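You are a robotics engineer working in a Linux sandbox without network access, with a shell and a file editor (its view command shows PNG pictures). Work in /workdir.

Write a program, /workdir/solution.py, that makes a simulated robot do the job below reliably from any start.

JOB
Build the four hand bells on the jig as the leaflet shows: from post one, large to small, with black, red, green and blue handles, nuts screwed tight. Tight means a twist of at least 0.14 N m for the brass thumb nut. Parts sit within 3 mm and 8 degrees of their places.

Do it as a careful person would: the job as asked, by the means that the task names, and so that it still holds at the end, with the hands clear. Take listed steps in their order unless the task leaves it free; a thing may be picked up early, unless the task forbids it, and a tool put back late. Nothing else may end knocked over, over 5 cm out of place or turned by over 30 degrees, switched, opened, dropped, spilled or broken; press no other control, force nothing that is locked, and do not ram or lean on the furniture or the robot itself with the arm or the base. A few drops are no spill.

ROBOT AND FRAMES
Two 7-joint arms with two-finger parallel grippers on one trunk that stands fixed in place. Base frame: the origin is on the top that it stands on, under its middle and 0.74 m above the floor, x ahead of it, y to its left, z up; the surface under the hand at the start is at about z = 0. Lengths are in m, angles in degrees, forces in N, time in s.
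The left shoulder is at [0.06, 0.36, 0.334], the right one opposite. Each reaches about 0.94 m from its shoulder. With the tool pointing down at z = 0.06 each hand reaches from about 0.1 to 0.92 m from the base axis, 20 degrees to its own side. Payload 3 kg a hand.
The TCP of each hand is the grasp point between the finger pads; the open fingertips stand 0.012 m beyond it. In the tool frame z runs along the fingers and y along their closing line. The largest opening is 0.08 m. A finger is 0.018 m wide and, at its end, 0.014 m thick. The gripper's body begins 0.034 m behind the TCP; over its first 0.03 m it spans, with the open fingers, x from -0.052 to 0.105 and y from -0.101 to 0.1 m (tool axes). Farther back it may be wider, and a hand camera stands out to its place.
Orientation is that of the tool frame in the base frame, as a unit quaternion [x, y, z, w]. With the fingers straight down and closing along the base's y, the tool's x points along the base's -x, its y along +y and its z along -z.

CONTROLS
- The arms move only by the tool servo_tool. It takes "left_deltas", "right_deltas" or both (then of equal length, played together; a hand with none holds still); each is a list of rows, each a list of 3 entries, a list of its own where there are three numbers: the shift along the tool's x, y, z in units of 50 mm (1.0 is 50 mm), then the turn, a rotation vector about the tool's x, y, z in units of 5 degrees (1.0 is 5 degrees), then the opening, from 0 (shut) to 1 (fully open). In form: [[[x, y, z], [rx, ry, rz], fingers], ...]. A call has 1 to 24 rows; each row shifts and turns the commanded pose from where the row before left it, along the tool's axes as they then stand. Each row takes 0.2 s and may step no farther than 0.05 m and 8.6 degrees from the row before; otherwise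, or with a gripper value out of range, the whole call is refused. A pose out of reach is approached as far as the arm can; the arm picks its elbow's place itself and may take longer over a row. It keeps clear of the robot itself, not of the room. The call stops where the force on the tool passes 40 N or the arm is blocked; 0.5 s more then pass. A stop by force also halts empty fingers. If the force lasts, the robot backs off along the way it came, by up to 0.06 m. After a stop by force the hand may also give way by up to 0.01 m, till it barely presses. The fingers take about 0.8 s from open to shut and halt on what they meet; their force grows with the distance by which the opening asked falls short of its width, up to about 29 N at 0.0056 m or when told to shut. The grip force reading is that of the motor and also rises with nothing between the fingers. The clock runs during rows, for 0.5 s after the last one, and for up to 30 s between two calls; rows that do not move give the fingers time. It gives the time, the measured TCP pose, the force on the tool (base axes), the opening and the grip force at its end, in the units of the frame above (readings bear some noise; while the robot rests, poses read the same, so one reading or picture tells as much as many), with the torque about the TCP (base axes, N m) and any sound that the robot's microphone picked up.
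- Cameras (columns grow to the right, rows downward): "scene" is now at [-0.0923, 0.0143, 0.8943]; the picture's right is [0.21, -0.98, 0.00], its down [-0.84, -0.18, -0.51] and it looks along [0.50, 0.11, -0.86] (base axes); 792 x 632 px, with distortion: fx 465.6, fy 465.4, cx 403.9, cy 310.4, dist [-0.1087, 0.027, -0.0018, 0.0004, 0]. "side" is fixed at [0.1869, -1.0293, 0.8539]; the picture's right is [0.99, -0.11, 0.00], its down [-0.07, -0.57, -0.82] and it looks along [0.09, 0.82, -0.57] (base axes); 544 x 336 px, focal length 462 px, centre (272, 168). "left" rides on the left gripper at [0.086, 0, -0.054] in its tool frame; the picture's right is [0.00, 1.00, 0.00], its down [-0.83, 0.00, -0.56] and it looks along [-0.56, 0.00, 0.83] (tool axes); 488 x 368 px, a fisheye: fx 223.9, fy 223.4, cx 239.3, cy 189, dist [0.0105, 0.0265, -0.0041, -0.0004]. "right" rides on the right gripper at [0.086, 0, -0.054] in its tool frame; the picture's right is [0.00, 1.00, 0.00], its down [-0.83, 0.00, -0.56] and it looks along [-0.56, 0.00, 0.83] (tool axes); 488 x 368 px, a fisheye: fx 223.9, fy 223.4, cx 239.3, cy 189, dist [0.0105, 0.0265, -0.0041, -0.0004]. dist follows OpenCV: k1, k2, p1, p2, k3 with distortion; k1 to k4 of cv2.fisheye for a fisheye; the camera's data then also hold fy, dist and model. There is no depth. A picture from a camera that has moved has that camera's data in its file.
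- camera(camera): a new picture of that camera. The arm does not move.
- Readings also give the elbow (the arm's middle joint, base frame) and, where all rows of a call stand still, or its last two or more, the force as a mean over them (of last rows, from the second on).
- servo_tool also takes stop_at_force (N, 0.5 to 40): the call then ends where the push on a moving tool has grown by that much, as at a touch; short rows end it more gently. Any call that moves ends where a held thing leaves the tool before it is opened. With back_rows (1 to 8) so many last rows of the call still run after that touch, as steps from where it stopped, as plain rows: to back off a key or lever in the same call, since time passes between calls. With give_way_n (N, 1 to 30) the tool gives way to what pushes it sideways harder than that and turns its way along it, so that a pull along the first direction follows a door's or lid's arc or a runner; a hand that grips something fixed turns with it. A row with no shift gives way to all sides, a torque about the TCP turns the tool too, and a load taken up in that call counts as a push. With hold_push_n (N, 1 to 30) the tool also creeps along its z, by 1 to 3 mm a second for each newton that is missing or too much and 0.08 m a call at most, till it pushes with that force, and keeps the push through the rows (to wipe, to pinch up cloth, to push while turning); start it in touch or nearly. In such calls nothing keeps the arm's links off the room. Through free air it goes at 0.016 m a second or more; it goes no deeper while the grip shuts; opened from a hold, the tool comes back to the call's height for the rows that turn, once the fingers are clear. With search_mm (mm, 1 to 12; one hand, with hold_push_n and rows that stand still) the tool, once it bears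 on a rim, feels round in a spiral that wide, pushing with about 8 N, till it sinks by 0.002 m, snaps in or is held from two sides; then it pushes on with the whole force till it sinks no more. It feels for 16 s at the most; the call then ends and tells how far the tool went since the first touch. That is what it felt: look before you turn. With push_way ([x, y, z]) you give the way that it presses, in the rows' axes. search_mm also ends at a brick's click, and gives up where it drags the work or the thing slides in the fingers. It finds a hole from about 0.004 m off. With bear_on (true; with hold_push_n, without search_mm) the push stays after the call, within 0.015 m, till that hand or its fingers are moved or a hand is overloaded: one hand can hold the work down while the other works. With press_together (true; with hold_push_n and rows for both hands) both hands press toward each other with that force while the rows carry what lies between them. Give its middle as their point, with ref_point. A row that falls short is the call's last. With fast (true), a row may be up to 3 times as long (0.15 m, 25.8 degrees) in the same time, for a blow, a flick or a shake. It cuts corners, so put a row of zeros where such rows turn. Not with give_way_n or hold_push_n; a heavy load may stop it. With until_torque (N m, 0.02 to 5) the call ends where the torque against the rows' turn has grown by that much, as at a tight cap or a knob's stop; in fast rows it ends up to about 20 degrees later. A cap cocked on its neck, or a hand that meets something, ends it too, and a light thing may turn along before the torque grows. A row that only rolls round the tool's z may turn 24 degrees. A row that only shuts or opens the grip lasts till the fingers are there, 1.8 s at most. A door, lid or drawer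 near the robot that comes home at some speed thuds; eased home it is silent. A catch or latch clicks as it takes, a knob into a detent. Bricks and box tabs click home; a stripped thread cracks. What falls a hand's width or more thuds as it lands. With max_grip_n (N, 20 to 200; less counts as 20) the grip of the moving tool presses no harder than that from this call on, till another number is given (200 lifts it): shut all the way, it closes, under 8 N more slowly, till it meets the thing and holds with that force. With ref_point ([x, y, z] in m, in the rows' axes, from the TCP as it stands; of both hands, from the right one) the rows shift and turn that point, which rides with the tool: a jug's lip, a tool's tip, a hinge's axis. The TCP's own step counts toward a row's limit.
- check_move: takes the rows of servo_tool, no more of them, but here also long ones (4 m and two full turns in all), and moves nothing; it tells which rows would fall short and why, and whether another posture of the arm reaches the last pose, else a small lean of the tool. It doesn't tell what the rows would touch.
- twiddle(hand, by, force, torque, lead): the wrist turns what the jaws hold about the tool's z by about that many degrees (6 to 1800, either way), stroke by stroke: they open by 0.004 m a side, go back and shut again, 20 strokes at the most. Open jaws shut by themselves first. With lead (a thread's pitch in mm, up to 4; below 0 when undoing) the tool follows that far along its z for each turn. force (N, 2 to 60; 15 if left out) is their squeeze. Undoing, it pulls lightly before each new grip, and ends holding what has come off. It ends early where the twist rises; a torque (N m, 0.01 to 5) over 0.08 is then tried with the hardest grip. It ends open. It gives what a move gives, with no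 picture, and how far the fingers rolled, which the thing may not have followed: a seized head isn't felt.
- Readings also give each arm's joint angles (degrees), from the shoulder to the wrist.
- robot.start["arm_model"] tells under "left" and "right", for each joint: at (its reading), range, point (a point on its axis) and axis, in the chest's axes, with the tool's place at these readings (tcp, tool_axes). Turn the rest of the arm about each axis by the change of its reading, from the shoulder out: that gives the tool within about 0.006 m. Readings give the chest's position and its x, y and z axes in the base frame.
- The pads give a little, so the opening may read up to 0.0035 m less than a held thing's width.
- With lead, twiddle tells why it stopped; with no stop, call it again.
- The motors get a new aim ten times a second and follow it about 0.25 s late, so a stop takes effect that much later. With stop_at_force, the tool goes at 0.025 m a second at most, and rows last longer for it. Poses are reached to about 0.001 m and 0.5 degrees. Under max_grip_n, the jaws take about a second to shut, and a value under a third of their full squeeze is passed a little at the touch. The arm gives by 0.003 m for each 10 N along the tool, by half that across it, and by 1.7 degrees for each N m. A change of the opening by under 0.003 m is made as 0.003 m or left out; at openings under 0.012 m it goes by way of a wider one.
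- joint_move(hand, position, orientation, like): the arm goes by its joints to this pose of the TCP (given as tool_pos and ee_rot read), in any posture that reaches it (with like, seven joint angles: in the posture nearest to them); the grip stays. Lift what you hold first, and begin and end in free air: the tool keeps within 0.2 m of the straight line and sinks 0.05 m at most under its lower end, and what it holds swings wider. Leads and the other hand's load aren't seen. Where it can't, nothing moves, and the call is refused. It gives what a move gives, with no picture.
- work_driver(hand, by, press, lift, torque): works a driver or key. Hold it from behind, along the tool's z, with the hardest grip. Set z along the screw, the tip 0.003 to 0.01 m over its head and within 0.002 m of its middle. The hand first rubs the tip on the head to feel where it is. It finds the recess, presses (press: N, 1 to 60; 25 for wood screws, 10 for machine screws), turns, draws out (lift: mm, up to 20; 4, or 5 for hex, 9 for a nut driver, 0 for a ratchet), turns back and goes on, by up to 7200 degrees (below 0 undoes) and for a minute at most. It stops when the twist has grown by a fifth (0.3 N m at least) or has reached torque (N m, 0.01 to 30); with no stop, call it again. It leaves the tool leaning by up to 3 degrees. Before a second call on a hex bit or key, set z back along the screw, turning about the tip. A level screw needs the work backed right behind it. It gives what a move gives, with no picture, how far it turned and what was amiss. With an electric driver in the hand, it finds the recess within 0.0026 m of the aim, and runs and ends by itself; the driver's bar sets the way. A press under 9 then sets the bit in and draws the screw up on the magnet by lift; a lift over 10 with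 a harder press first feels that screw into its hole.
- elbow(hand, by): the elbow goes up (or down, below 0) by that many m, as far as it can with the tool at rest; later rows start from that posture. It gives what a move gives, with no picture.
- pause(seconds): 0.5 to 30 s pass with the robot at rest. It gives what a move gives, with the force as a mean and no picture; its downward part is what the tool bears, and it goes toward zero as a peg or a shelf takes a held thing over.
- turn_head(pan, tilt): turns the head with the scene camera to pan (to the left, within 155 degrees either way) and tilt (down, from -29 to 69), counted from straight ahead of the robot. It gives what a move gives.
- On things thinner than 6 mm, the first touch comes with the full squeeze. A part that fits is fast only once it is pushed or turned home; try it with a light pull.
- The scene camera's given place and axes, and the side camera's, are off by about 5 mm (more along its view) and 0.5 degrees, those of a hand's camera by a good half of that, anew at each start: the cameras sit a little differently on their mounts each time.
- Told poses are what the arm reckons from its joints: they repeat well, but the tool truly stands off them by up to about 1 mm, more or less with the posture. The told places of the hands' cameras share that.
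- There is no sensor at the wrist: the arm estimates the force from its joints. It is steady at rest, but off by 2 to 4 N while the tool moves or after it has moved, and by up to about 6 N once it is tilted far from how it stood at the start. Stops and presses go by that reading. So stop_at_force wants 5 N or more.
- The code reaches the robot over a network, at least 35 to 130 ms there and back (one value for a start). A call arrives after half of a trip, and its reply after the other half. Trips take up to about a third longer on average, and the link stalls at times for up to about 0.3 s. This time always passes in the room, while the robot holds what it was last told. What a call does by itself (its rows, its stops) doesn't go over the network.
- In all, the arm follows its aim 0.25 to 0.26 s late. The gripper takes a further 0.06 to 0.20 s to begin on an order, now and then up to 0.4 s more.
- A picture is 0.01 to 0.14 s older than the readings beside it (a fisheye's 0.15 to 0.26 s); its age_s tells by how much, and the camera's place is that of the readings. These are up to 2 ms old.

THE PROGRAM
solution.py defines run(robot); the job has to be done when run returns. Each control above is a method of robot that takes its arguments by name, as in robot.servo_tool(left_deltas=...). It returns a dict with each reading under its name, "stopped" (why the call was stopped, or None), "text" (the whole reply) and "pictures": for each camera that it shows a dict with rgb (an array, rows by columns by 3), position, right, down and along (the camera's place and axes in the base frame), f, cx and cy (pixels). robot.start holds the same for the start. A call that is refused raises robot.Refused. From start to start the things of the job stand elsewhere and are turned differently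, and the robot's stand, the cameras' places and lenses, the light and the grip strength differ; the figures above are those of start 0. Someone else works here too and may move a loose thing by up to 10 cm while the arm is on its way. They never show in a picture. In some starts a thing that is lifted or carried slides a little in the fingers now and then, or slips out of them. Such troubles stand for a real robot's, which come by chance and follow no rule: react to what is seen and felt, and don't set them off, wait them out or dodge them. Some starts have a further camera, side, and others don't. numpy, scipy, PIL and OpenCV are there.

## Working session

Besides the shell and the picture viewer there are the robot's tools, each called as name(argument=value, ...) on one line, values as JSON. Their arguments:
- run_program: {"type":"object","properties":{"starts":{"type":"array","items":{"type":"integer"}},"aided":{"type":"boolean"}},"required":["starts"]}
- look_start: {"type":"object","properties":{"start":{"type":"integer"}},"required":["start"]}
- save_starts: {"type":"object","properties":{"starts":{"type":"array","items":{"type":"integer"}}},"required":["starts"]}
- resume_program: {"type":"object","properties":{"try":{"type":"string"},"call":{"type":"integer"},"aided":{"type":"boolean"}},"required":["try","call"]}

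Start 0 reads:
t: 0.0
left_tool_pos: [0.5381, 0.6133, 0.266]
left_ee_rot: [0.0, 1.0, 0.0, 0.0]
left_ft_force: [0.0, -0.1, 0.1]
left_torque: [0.0, 0.0, 0.0]
left_finger_gap: 0.08
left_grasp_force: 0.2
left_joint angles: [-10.5, 3.4, -17.5, 124.9, 1.3, 51.9, -28.9]
left_elbow: [0.151, 0.402, 0.6451]
right_tool_pos: [0.4511, -0.3312, 0.3246]
right_ee_rot: [-0.001, 1.0, 0.0, -0.001]
right_ft_force: [0.2, 0.1, -0.1]
right_torque: [0.0, 0.01, 0.01]
right_finger_gap: 0.08
right_grasp_force: 0.1
right_joint angles: [0.4, -26.9, 3.6, 147.0, 1.9, 60.0, 2.6]
right_elbow: [-0.01, -0.355, 0.6531]
chest position: [0.0002, 0.0, 0.334]
chest axes: [[1.0, 0.0004, 0.0], [-0.0004, 1.0, 0.0], [0.0, 0.0, 1.0]]
head pan, tilt: [12.0, 59.3]
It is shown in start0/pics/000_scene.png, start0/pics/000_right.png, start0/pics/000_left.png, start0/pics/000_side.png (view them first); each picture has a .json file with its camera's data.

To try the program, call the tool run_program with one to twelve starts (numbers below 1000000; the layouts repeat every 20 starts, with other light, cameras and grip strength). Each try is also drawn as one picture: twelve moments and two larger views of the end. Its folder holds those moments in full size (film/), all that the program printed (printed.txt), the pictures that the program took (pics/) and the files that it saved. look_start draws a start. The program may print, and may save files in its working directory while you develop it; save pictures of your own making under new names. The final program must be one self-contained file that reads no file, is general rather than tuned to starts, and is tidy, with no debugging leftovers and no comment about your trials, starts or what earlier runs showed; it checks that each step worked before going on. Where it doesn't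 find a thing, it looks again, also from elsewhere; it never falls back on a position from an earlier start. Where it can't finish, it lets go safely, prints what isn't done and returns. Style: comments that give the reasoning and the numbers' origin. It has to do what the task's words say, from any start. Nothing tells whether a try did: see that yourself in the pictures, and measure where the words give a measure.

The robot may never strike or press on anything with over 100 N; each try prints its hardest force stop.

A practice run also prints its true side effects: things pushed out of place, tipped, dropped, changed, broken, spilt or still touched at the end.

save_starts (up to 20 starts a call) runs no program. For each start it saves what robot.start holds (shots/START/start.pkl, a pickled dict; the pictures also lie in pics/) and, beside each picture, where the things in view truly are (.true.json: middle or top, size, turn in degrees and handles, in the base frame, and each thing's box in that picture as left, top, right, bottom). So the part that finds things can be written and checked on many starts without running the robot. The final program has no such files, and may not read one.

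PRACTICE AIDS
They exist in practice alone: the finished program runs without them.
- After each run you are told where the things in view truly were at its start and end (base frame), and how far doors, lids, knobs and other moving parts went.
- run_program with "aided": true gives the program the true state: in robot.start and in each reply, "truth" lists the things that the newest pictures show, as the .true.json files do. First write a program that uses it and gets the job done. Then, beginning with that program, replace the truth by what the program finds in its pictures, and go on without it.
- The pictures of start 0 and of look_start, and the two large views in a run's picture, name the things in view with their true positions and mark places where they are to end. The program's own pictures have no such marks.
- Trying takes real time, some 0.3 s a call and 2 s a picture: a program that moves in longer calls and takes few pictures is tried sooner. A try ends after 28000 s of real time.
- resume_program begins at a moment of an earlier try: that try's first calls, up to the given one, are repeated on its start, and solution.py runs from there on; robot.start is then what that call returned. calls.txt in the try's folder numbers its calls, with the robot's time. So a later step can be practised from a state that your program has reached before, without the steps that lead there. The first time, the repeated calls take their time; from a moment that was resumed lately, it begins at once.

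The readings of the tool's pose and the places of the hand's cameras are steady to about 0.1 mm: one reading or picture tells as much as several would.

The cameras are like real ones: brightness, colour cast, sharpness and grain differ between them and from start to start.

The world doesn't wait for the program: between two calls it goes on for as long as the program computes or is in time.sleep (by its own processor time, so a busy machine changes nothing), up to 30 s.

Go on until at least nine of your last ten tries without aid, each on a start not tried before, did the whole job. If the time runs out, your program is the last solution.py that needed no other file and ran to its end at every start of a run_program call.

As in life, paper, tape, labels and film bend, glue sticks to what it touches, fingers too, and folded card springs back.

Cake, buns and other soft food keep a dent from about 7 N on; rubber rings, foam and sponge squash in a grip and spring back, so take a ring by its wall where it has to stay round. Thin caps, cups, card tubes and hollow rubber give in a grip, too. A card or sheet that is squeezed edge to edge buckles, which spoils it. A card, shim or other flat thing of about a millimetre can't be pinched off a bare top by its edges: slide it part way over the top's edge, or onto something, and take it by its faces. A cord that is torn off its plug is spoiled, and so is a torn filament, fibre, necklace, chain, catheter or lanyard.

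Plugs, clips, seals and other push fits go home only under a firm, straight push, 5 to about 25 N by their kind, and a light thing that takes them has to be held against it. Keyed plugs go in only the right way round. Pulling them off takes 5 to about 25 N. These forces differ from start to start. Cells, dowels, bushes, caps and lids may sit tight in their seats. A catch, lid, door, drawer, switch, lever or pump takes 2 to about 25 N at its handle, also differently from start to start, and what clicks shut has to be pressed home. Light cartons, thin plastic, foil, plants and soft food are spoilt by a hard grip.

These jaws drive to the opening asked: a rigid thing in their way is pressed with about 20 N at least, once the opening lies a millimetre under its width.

```bash
cd /workdir; ls -laR . | head -50; cat start0/pics/*.json; nproc; free -g; python3 -c "import cv2,scipy,numpy,sys;print(cv2.__version__,scipy.__version__,numpy.__version__,sys.version)"
```

```text
.:
total 16
drwxr-xr-x  4 agent agent 4096 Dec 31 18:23 .
drwxr-xr-x 22 root  root  4096 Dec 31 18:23 ..
drwxr-xr-x  2 agent agent 4096 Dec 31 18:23 pics
drwxr-xr-x  3 agent agent 4096 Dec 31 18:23 start0

./pics:
total 8
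drwxr-xr-x 2 agent agent 4096 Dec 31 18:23 .
drwxr-xr-x 4 agent agent 4096 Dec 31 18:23 ..

./start0:
total 12
drwxr-xr-x 3 agent agent 4096 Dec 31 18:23 .
drwxr-xr-x 4 agent agent 4096 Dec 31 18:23 ..
drwxr-xr-x 2 agent agent 4096 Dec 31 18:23 pics

./start0/pics:
total 1436
drwxr-xr-x 2 agent agent   4096 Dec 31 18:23 .
drwxr-xr-x 3 agent agent   4096 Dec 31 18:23 ..
-rw-r--r-- 1 agent agent    272 Jan  1  1970 000_left.json
-rw-r--r-- 1 agent agent 241332 Jan  1  1970 000_left.png
-rw-r--r-- 1 agent agent    273 Jan  1  1970 000_right.json
-rw-r--r-- 1 agent agent 243969 Jan  1  1970 000_right.png
-rw-r--r-- 1 agent agent    276 Jan  1  1970 000_scene.json
-rw-r--r-- 1 agent agent 693734 Jan  1  1970 000_scene.png
-rw-r--r-- 1 agent agent    198 Jan  1  1970 000_side.json
-rw-r--r-- 1 agent agent 262084 Jan  1  1970 000_side.png
{"position": [0.452, 0.6134, 0.3196], "right": [0.0008, 1.0, -0.0007], "down": [0.8268, -0.0002, 0.5624], "along": [0.5624, -0.001, -0.8268], "f": 223.9, "cx": 239.3, "cy": 189.0, "fy": 223.4, "dist": [0.0105, 0.0265, -0.0041, -0.0004], "model": "fisheye", "age_s": 0.181}{"position": [0.3649, -0.3307, 0.3795], "right": [-0.0003, 1.0, -0.0011], "down": [0.8278, 0.0009, 0.561], "along": [0.561, -0.0007, -0.8279], "f": 223.9, "cx": 239.3, "cy": 189.0, "fy": 223.4, "dist": [0.0105, 0.0265, -0.0041, -0.0004], "model": "fisheye", "age_s": 0.197}{"position": [-0.0923, 0.0143, 0.8943], "right": [0.2075, -0.9782, 0.0], "down": [-0.8414, -0.1784, -0.5101], "along": [0.499, 0.1058, -0.8601], "f": 465.6, "cx": 403.9, "cy": 310.4, "fy": 465.4, "dist": [-0.1087, 0.027, -0.0018, 0.0004, 0], "model": "radial", "age_s": 0.037}{"position": [0.1869, -1.0293, 0.8539], "right": [0.9934, -0.1149, 0.0], "down": [-0.0655, -0.5665, -0.8214], "along": [0.0944, 0.816, -0.5703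], "f": 461.6, "cx": 272.0, "cy": 168.0, "age_s": 0.041}2
               total        used        free      shared  buff/cache   available
Mem:               3           0           3           0           0           3
Swap:              0           0           0
4.12.0 1.16.1 2.3.5 3.13.15 (main, Aug  5 2026, 12:25:43) [GCC 15.3.0]
```

View /workdir/start0/pics/000_scene.png

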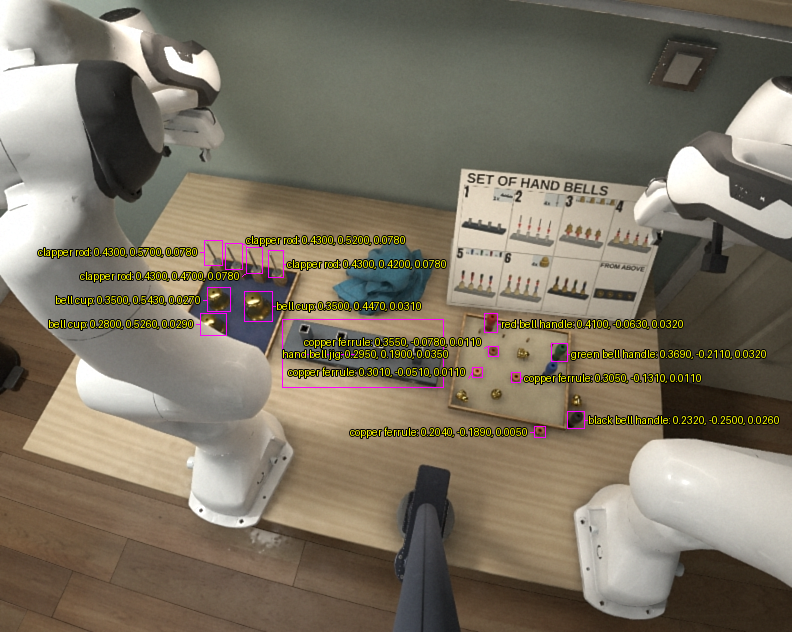

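View /workdir/start0/pics/000_right.png

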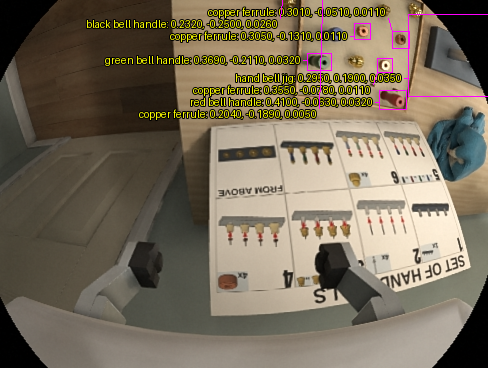

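View /workdir/start0/pics/000_left.png

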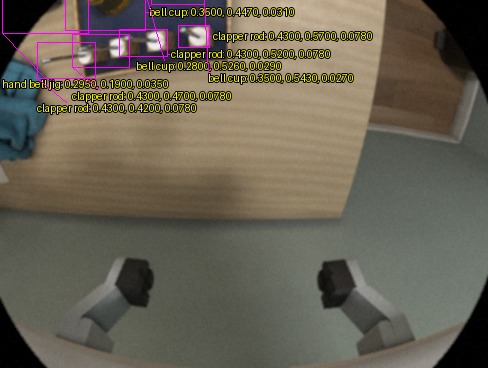

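View /workdir/start0/pics/000_side.png

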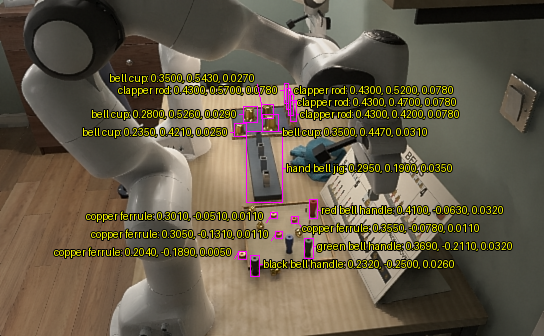

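save_starts(starts=[0,1,2,3,4,5,6,7,8,9,10,11,12,13,14,15,16,17,18,19])

```text
shots/0: start.pkl, pics/000_scene.true.json, pics/000_right.true.json, pics/000_left.true.json, pics/000_side.true.json
shots/1: start.pkl, pics/000_scene.true.json, pics/000_right.true.json, pics/000_left.true.json, pics/000_side.true.json
shots/2: start.pkl, pics/000_scene.true.json, pics/000_right.true.json, pics/000_left.true.json, pics/000_side.true.json
shots/3: start.pkl, pics/000_scene.true.json, pics/000_right.true.json, pics/000_left.true.json, pics/000_side.true.json
shots/4: start.pkl, pics/000_scene.true.json, pics/000_right.true.json, pics/000_left.true.json, pics/000_side.true.json
shots/5: start.pkl, pics/000_scene.true.json, pics/000_right.true.json, pics/000_left.true.json, pics/000_side.true.json
shots/6: start.pkl, pics/000_scene.true.json, pics/000_right.true.json, pics/000_left.true.json, pics/000_side.true.json
shots/7: start.pkl, pics/000_scene.true.json, pics/000_right.true.json, pics/000_left.true.json, pics/000_side.true.json
shots/8: start.pkl, pics/000_scene.true.json, pics/000_right.true.json, pics/000_left.true.json, pics/000_side.true.json
shots/9: start.pkl, pics/000_scene.true.json, pics/000_right.true.json, pics/000_left.true.json, pics/000_side.true.json
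shots/10: start.pkl, pics/000_scene.true.json, pics/000_right.true.json, pics/000_left.true.json, pics/000_side.true.json
shots/11: start.pkl, pics/000_scene.true.json, pics/000_right.true.json, pics/000_left.true.json, pics/000_side.true.json
shots/12: start.pkl, pics/000_scene.true.json, pics/000_right.true.json, pics/000_left.true.json, pics/000_side.true.json
shots/13: start.pkl, pics/000_scene.true.json, pics/000_right.true.json, pics/000_left.true.json, pics/000_side.true.json
shots/14: start.pkl, pics/000_scene.true.json, pics/000_right.true.json, pics/000_left.true.json, pics/000_side.true.json
shots/15: start.pkl, pics/000_scene.true.json, pics/000_right.true.json, pics/000_left.true.json, pics/000_side.true.json
shots/16: start.pkl, pics/000_scene.true.json, pics/000_right.true.json, pics/000_left.true.json, pics/000_side.true.json
shots/17: start.pkl, pics/000_scene.true.json, pics/000_right.true.json, pics/000_left.true.json, pics/000_side.true.json
shots/18: start.pkl, pics/000_scene.true.json, pics/000_right.true.json, pics/000_left.true.json, pics/000_side.true.json
shots/19: start.pkl, pics/000_scene.true.json, pics/000_right.true.json, pics/000_left.true.json, pics/000_side.true.json
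```

```bash
cd /workdir; ls shots/0 shots/0/pics; cat shots/0/pics/000_scene.true.json; echo; python3 -c "
import pickle
d=pickle.load(open('shots/0/start.pkl','rb'))
for k,v in d.items():
    if k=='pictures':
        for c,p in v.items(): print(c,{a:(b if a!='rgb' else b.shape) for a,b in p.items()})
    else: print(k,repr(v))
"
```

```text
shots/0:
pics
start.pkl

shots/0/pics:
000_left.json
000_left.png
000_left.true.json
000_right.json
000_right.png
000_right.true.json
000_scene.json
000_scene.png
000_scene.true.json
000_side.json
000_side.png
000_side.true.json
{"time_s": 0.0, "things": [{"name": "hand bell jig", "centre": [0.295, 0.19, 0.035], "size": [0.33, 0.084, 0.07], "yaw": -90.0, "tilt": 0, "foot_top_z": [0.0, 0.07], "box": [282, 319, 443, 387]}, {"name": "clapper rod", "centre": [0.43, 0.57, 0.078], "size": [0.021, 0.021, 0.09], "yaw": -90.0, "tilt": 0, "foot_top_z": [0.033, 0.123], "box": [204, 240, 222, 265]}, {"name": "bell cup", "centre": [0.35, 0.447, 0.031], "size": [0.058, 0.06, 0.049], "yaw": 90.0, "tilt": 0, "foot_top_z": [0.006, 0.055], "box": [244, 291, 272, 321]}, {"name": "copper ferrule", "centre": [0.301, -0.051, 0.011], "size": [0.018, 0.018, 0.01], "yaw": -50.0, "tilt": 0, "foot_top_z": [0.006, 0.016], "box": [472, 367, 482, 377]}, {"name": "black bell handle", "centre": [0.232, -0.25, 0.026], "size": [0.02, 0.02, 0.052], "yaw": 118.0, "tilt": 0, "foot_top_z": [0.0, 0.052], "box": [567, 411, 584, 428]}, {"name": "clapper rod", "centre": [0.43, 0.52, 0.078], "size": [0.021, 0.021, 0.09], "yaw": -90.0, "tilt": 0, "foot_top_z": [0.033, 0.123], "box": [225, 243, 242, 269]}, {"name": "bell cup", "centre": [0.28, 0.526, 0.029], "size": [0.052, 0.055, 0.045], "yaw": 17.0, "tilt": 0, "foot_top_z": [0.006, 0.051], "box": [200, 313, 226, 335]}, {"name":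 "copper ferrule", "centre": [0.355, -0.078, 0.011], "size": [0.018, 0.018, 0.01], "yaw": -146.0, "tilt": 0, "foot_top_z": [0.006, 0.016], "box": [488, 346, 498, 356]}, {"name": "red bell handle", "centre": [0.41, -0.063, 0.032], "size": [0.02, 0.02, 0.052], "yaw": -92.0, "tilt": 0, "foot_top_z": [0.006, 0.058], "box": [484, 313, 497, 332]}, {"name": "clapper rod", "centre": [0.43, 0.47, 0.078], "size": [0.021, 0.021, 0.09], "yaw": -90.0, "tilt": 0, "foot_top_z": [0.033, 0.123], "box": [246, 247, 262, 273]}, {"name": "bell cup", "centre": [0.35, 0.543, 0.027], "size": [0.047, 0.05, 0.041], "yaw": 90.0, "tilt": 0, "foot_top_z": [0.006, 0.047], "box": [207, 287, 230, 311]}, {"name": "copper ferrule", "centre": [0.305, -0.131, 0.011], "size": [0.018, 0.018, 0.01], "yaw": -7.0, "tilt": 0, "foot_top_z": [0.006, 0.016], "box": [511, 372, 520, 382]}, {"name": "green bell handle", "centre": [0.369, -0.211, 0.032], "size": [0.02, 0.02, 0.052], "yaw": 7.0, "tilt": 0, "foot_top_z": [0.006, 0.058], "box": [551, 343, 567, 361]}, {"name": "clapper rod", "centre": [0.43, 0.42, 0.078], "size": [0.021, 0.021, 0.09], "yaw": -90.0, "tilt": 0, "foot_top_z": [0.033, 0.123], "box": [268, 250, 283, 277]}, {"name": "bell cup", "centre": [0.235, 0.421, 0.025], "size": [0.042, 0.044, 0.037], "yaw": 58.0, "tilt": 0, "foot_top_z": [0.006, 0.043]}, {"name": "copper ferrule", "centre": [0.204, -0.189, 0.005], "size": [0.018, 0.018, 0.01], "yaw": -171.0, "tilt": 0, "foot_top_z": [0.0, 0.01], "box": [534, 426, 545, 437]}]}
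stopped None
text 't: 0.0\nleft_tool_pos: [0.5381, 0.6133, 0.266]\nleft_ee_rot: [0.0, 1.0, 0.0, 0.0]\nleft_ft_force: [0.0, -0.1, 0.1]\nleft_torque: [0.0, 0.0, 0.0]\nleft_finger_gap: 0.08\nleft_grasp_force: 0.2\nleft_joint angles: [-10.5, 3.4, -17.5, 124.9, 1.3, 51.9, -28.9]\nleft_elbow: [0.151, 0.402, 0.6451]\nright_tool_pos: [0.4511, -0.3312, 0.3246]\nright_ee_rot: [-0.001, 1.0, 0.0, -0.001]\nright_ft_force: [0.2, 0.1, -0.1]\nright_torque: [0.0, 0.01, 0.01]\nright_finger_gap: 0.08\nright_grasp_force: 0.1\nright_joint angles: [0.4, -26.9, 3.6, 147.0, 1.9, 60.0, 2.6]\nright_elbow: [-0.01, -0.355, 0.6531]\nchest position: [0.0002, 0.0, 0.334]\nchest axes: [[1.0, 0.0004, 0.0], [-0.0004, 1.0, 0.0], [0.0, 0.0, 1.0]]\nhead pan, tilt: [12.0, 59.3]'
t 0.0
left_tool_pos [0.5381, 0.6133, 0.266]
left_ee_rot [0.0, 1.0, 0.0, 0.0]
left_ft_force [0.0, -0.1, 0.1]
left_torque [0.0, 0.0, 0.0]
left_finger_gap 0.08
left_grasp_force 0.2
left_joint angles [-10.5, 3.4, -17.5, 124.9, 1.3, 51.9, -28.9]
left_elbow [0.151, 0.402, 0.6451]
right_tool_pos [0.4511, -0.3312, 0.3246]
right_ee_rot [-0.001, 1.0, 0.0, -0.001]
right_ft_force [0.2, 0.1, -0.1]
right_torque [0.0, 0.01, 0.01]
right_finger_gap 0.08
right_grasp_force 0.1
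right_joint angles [0.4, -26.9, 3.6, 147.0, 1.9, 60.0, 2.6]
right_elbow [-0.01, -0.355, 0.6531]
chest position [0.0002, 0.0, 0.334]
chest axes [[1.0, 0.0004, 0.0], [-0.0004, 1.0, 0.0], [0.0, 0.0, 1.0]]
head pan, tilt [12.0, 59.3]
scene {'position': array([-0.0923,  0.0143,  0.8943]), 'right': array([ 0.2075, -0.9782,  0.    ]), 'down': array([-0.8414, -0.1784, -0.5101]), 'along': array([ 0.499 ,  0.1058, -0.8601]), 'f': 465.6, 'cx': 403.9, 'cy': 310.4, 'fy': 465.4, 'dist': array([-0.1087,  0.027 , -0.0018,  0.0004,  0.    ]), 'model': 'radial', 'age_s': 0.037, 'rgb': (632, 792, 3)}
right {'position': array([ 0.3649, -0.3307,  0.3795]), 'right': array([-3.0e-04,  1.0e+00, -1.1e-03]), 'down': array([0.8278, 0.0009, 0.561 ]), 'along': array([ 5.610e-01, -7.000e-04, -8.279e-01]), 'f': 223.9, 'cx': 239.3, 'cy': 189.0, 'fy': 223.4, 'dist': array([ 0.0105,  0.0265, -0.0041, -0.0004]), 'model': 'fisheye', 'age_s': 0.197, 'rgb': (368, 488, 3)}
left {'position': array([0.452 , 0.6134, 0.3196]), 'right': array([ 8.e-04,  1.e+00, -7.e-04]), 'down': array([ 8.268e-01, -2.000e-04,  5.624e-01]), 'along': array([ 0.5624, -0.001 , -0.8268]), 'f': 223.9, 'cx': 239.3, 'cy': 189.0, 'fy': 223.4, 'dist': array([ 0.0105,  0.0265, -0.0041, -0.0004]), 'model': 'fisheye', 'age_s': 0.181, 'rgb': (368, 488, 3)}
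side {'position': array([ 0.1869, -1.0293,  0.8539]), 'right': array([ 0.9934, -0.1149,  0.    ]), 'down': array([-0.0655, -0.5665, -0.8214]), 'along': array([ 0.0944,  0.816 , -0.5703]), 'f': 461.6, 'cx': 272.0, 'cy': 168.0, 'age_s': 0.041, 'rgb': (336, 544, 3)}
arm_model {'left': {'at': [-10.52, 3.36, -17.53, 124.88, 1.32, 51.9, -28.86], 'range': [[-164.0, 164.0], [-99.0, 99.0], [-164.0, 164.0], [6.0, 174.0], [-164.0, 164.0], [-33.0, 179.0], [-209.0, 119.0]], 'point': [[0.06, 0.36, 0.0], [0.06, 0.36, 0.0], [0.0782, 0.3634, 0.3155], [0.1509, 0.4022, 0.3109], [0.4612, 0.5707, 0.139], [0.4612, 0.5707, 0.139], [0.5384, 0.6132, 0.032]], 'axis': [[0.0, 0.0, -1.0], [-0.1825, 0.9832, 0.0], [-0.0577, -0.0107, -0.9983], [-0.4697, 0.8826, 0.0177], [-0.6897, -0.3794, 0.6167], [-0.4823, 0.876, -0.0004], [-0.0005, 0.0002, 1.0]], 'slides': [False, False, False, False, False, False, False], 'tcp': [0.5384, 0.6131, -0.068], 'tool_axes': [[-1.0, 0.0004, -0.0005], [0.0004, 1.0, -0.0002], [0.0005, -0.0002, -1.0]]}, 'right': {'at': [0.37, -26.94, 3.6, 147.01, 1.87, 59.96, 2.61], 'range': [[-164.0, 164.0], [-99.0, 99.0], [-164.0, 164.0], [6.0, 174.0], [-164.0, 164.0], [-33.0, 179.0], [-209.0, 119.0]], 'point': [[0.06, -0.36, 0.0], [0.06, -0.36, 0.0], [-0.0831, -0.3609, 0.2818], [-0.0098, -0.3553, 0.3191], [0.3633, -0.3354, 0.1978], [0.3633, -0.3354, 0.1978], [0.4511, -0.3314, 0.0907]], 'axis': [[0.0, 0.0, 1.0], [-0.0065, 1.0, 0.0], [-0.453, -0.0029, 0.8915], [-0.0624, 0.9976, -0.0284], [0.8642, 0.0398, -0.5016], [-0.0461, 0.9989, -0.0002], [-0.0011, -0.0003, -1.0]], 'slides': [False, False, False, False, False, False, False], 'tcp': [0.4509, -0.3314, -0.0093], 'tool_axes': [[-1.0, -0.0006, 0.0011], [-0.0006, 1.0, -0.0003], [-0.0011, -0.0003, -1.0]]}}
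```

View /workdir/shots/0/pics/000_scene.png

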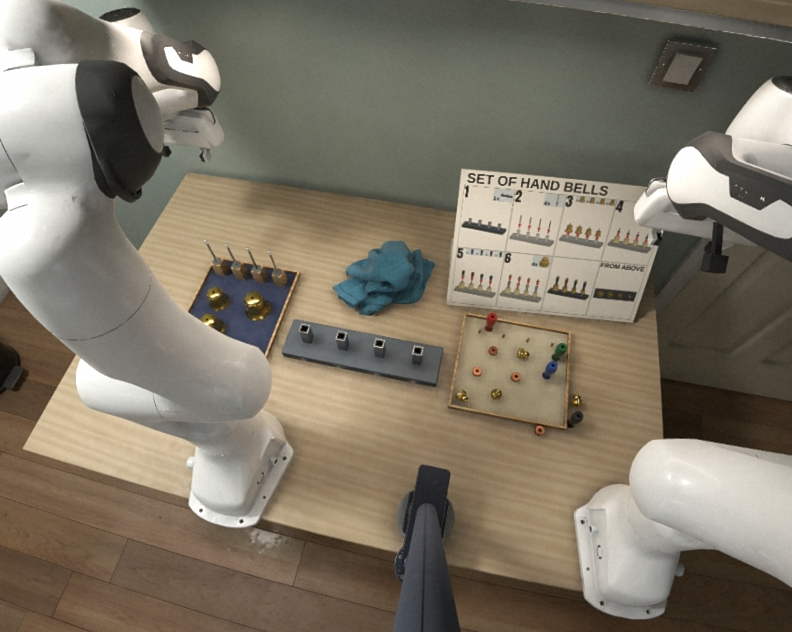

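```bash
cd /workdir; mkdir -p dev; cat > dev/sheet.py <<'E'
import cv2,numpy as np,sys
def sheet(files,out,cols,w=None,crop=None):
    ims=[]
    for f in files:
        im=cv2.imread(f) if isinstance(f,str) else f
        if crop: im=im[crop[1]:crop[3],crop[0]:crop[2]]
        if w: im=cv2.resize(im,(w,int(im.shape[0]*w/im.shape[1])),interpolation=cv2.INTER_CUBIC if w>im.shape[1] else cv2.INTER_AREA)
        ims.append(im)
    H=max(i.shape[0] for i in ims);W=max(i.shape[1] for i in ims)
    rows=(len(ims)+cols-1)//cols
    S=np.zeros((rows*H,cols*W,3),np.uint8)
    for k,i in enumerate(ims):
        S[k//cols*H:k//cols*H+i.shape[0],k%cols*W:k%cols*W+i.shape[1]]=i
    cv2.imwrite(out,S)
E
cd dev; python3 -c "
from sheet import *
sheet([f'../shots/{i}/pics/000_scene.png' for i in range(1,10)],'a.png',3,w=640)
sheet([f'../shots/{i}/pics/000_scene.png' for i in range(10,20)],'b.png',3,w=640)
"
python3 - <<'E'
import json,glob
for s in range(20):
    seen={}
    for f in glob.glob(f'/workdir/shots/{s}/pics/*.true.json'):
        for t in json.load(open(f))['things']:
            seen[(t['name'],tuple(t['centre']))]=t
    print('---',s,len(seen))
    if s<4:
      for k in sorted(seen): 
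        t=seen[k];print(t['name'],t['centre'],t['size'],t['yaw'],t['foot_top_z'],{a:b for a,b in t.items() if a not in('name','centre','size','yaw','foot_top_z','box','tilt')})
E
```

```text
--- 0 16
bell cup [0.235, 0.421, 0.025] [0.042, 0.044, 0.037] 58.0 [0.006, 0.043] {}
bell cup [0.28, 0.526, 0.029] [0.052, 0.055, 0.045] 17.0 [0.006, 0.051] {}
bell cup [0.35, 0.447, 0.031] [0.058, 0.06, 0.049] 90.0 [0.006, 0.055] {}
bell cup [0.35, 0.543, 0.027] [0.047, 0.05, 0.041] 90.0 [0.006, 0.047] {}
black bell handle [0.232, -0.25, 0.026] [0.02, 0.02, 0.052] 118.0 [0.0, 0.052] {}
clapper rod [0.43, 0.42, 0.078] [0.021, 0.021, 0.09] -90.0 [0.033, 0.123] {}
clapper rod [0.43, 0.47, 0.078] [0.021, 0.021, 0.09] -90.0 [0.033, 0.123] {}
clapper rod [0.43, 0.52, 0.078] [0.021, 0.021, 0.09] -90.0 [0.033, 0.123] {}
clapper rod [0.43, 0.57, 0.078] [0.021, 0.021, 0.09] -90.0 [0.033, 0.123] {}
copper ferrule [0.204, -0.189, 0.005] [0.018, 0.018, 0.01] -171.0 [0.0, 0.01] {}
copper ferrule [0.301, -0.051, 0.011] [0.018, 0.018, 0.01] -50.0 [0.006, 0.016] {}
copper ferrule [0.305, -0.131, 0.011] [0.018, 0.018, 0.01] -7.0 [0.006, 0.016] {}
copper ferrule [0.355, -0.078, 0.011] [0.018, 0.018, 0.01] -146.0 [0.006, 0.016] {}
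green bell handle [0.369, -0.211, 0.032] [0.02, 0.02, 0.052] 7.0 [0.006, 0.058] {}
hand bell jig [0.295, 0.19, 0.035] [0.33, 0.084, 0.07] -90.0 [0.0, 0.07] {}
red bell handle [0.41, -0.063, 0.032] [0.02, 0.02, 0.052] -92.0 [0.006, 0.058] {}
--- 1 16
bell cup [0.237, 0.441, 0.025] [0.042, 0.044, 0.037] 88.0 [0.006, 0.043] {}
bell cup [0.241, 0.537, 0.029] [0.052, 0.055, 0.045] 88.0 [0.006, 0.051] {}
bell cup [0.31, 0.555, 0.027] [0.047, 0.05, 0.041] 6.0 [0.006, 0.047] {}
bell cup [0.322, 0.456, 0.031] [0.058, 0.06, 0.049] 123.0 [0.006, 0.055] {}
black bell handle [0.301, -0.249, 0.026] [0.02, 0.02, 0.052] -109.0 [0.0, 0.052] {}
clapper rod [0.406, 0.408, 0.078] [0.021, 0.021, 0.09] -92.0 [0.033, 0.123] {}
clapper rod [0.408, 0.458, 0.078] [0.021, 0.021, 0.09] -92.0 [0.033, 0.123] {}
clapper rod [0.41, 0.508, 0.078] [0.021, 0.021, 0.09] -92.0 [0.033, 0.123] {}
clapper rod [0.412, 0.558, 0.078] [0.021, 0.021, 0.09] -92.0 [0.033, 0.123] {}
copper ferrule [0.206, -0.15, 0.005] [0.018, 0.018, 0.01] 46.0 [0.0, 0.01] {}
copper ferrule [0.319, -0.122, 0.011] [0.018, 0.018, 0.01] -180.0 [0.006, 0.016] {}
copper ferrule [0.321, -0.088, 0.011] [0.018, 0.018, 0.01] -154.0 [0.006, 0.016] {}
copper ferrule [0.417, 0.006, 0.005] [0.018, 0.018, 0.01] 173.0 [0.0, 0.01] {}
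green bell handle [0.438, -0.248, 0.026] [0.02, 0.02, 0.052] -168.0 [0.0, 0.052] {}
hand bell jig [0.295, 0.19, 0.035] [0.33, 0.084, 0.07] -90.0 [0.0, 0.07] {}
red bell handle [0.446, -0.105, 0.032] [0.02, 0.02, 0.052] -32.0 [0.006, 0.058] {}
--- 2 16
bell cup [0.232, 0.44, 0.025] [0.042, 0.044, 0.037] -57.0 [0.006, 0.043] {}
bell cup [0.285, 0.552, 0.029] [0.052, 0.055, 0.045] -4.0 [0.006, 0.051] {}
bell cup [0.35, 0.447, 0.031] [0.058, 0.06, 0.049] 90.0 [0.006, 0.055] {}
bell cup [0.371, 0.532, 0.027] [0.047, 0.05, 0.041] 131.0 [0.006, 0.047] {}
black bell handle [0.366, -0.165, 0.032] [0.02, 0.02, 0.052] 11.0 [0.006, 0.058] {}
clapper rod [0.43, 0.42, 0.078] [0.021, 0.021, 0.09] -90.0 [0.033, 0.123] {}
clapper rod [0.43, 0.47, 0.078] [0.021, 0.021, 0.09] -90.0 [0.033, 0.123] {}
clapper rod [0.43, 0.52, 0.078] [0.021, 0.021, 0.09] -90.0 [0.033, 0.123] {}
clapper rod [0.43, 0.57, 0.078] [0.021, 0.021, 0.09] -90.0 [0.033, 0.123] {}
copper ferrule [0.349, -0.082, 0.011] [0.018, 0.018, 0.01] -128.0 [0.006, 0.016] {}
copper ferrule [0.357, -0.02, 0.011] [0.018, 0.018, 0.01] -171.0 [0.006, 0.016] {}
copper ferrule [0.367, -0.222, 0.011] [0.018, 0.018, 0.01] -165.0 [0.006, 0.016] {}
copper ferrule [0.42, -0.199, 0.011] [0.018, 0.018, 0.01] -134.0 [0.006, 0.016] {}
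green bell handle [0.205, -0.15, 0.026] [0.02, 0.02, 0.052] 93.0 [0.0, 0.052] {}
hand bell jig [0.295, 0.19, 0.035] [0.33, 0.084, 0.07] -90.0 [0.0, 0.07] {}
red bell handle [0.395, -0.044, 0.032] [0.02, 0.02, 0.052] 90.0 [0.006, 0.058] {}
--- 3 16
bell cup [0.238, 0.467, 0.025] [0.042, 0.044, 0.037] 85.0 [0.006, 0.043] {}
bell cup [0.269, 0.552, 0.029] [0.052, 0.055, 0.045] 140.0 [0.006, 0.051] {}
bell cup [0.35, 0.447, 0.031] [0.058, 0.06, 0.049] 90.0 [0.006, 0.055] {}
bell cup [0.35, 0.543, 0.027] [0.047, 0.05, 0.041] 90.0 [0.006, 0.047] {}
black bell handle [0.42, -0.151, 0.032] [0.02, 0.02, 0.052] -176.0 [0.006, 0.058] {}
clapper rod [0.43, 0.42, 0.078] [0.021, 0.021, 0.09] -90.0 [0.033, 0.123] {}
clapper rod [0.43, 0.47, 0.078] [0.021, 0.021, 0.09] -90.0 [0.033, 0.123] {}
clapper rod [0.43, 0.52, 0.078] [0.021, 0.021, 0.09] -90.0 [0.033, 0.123] {}
clapper rod [0.43, 0.57, 0.078] [0.021, 0.021, 0.09] -90.0 [0.033, 0.123] {}
copper ferrule [0.248, -0.144, 0.011] [0.018, 0.018, 0.01] -177.0 [0.006, 0.016] {}
copper ferrule [0.328, -0.02, 0.011] [0.018, 0.018, 0.01] -103.0 [0.006, 0.016] {}
copper ferrule [0.344, -0.055, 0.011] [0.018, 0.018, 0.01] -126.0 [0.006, 0.016] {}
copper ferrule [0.358, -0.115, 0.011] [0.018, 0.018, 0.01] -74.0 [0.006, 0.016] {}
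green bell handle [0.381, -0.223, 0.032] [0.02, 0.02, 0.052] -17.0 [0.006, 0.058] {}
hand bell jig [0.273, 0.18, 0.035] [0.33, 0.084, 0.07] -91.0 [0.0, 0.07] {}
red bell handle [0.252, -0.18, 0.032] [0.02, 0.02, 0.052] -140.0 [0.006, 0.058] {}
--- 4 16
--- 5 16
--- 6 16
--- 7 16
--- 8 16
--- 9 16
--- 10 16
--- 11 16
--- 12 16
--- 13 16
--- 14 16
--- 15 16
--- 16 16
--- 17 16
--- 18 16
--- 19 16
```

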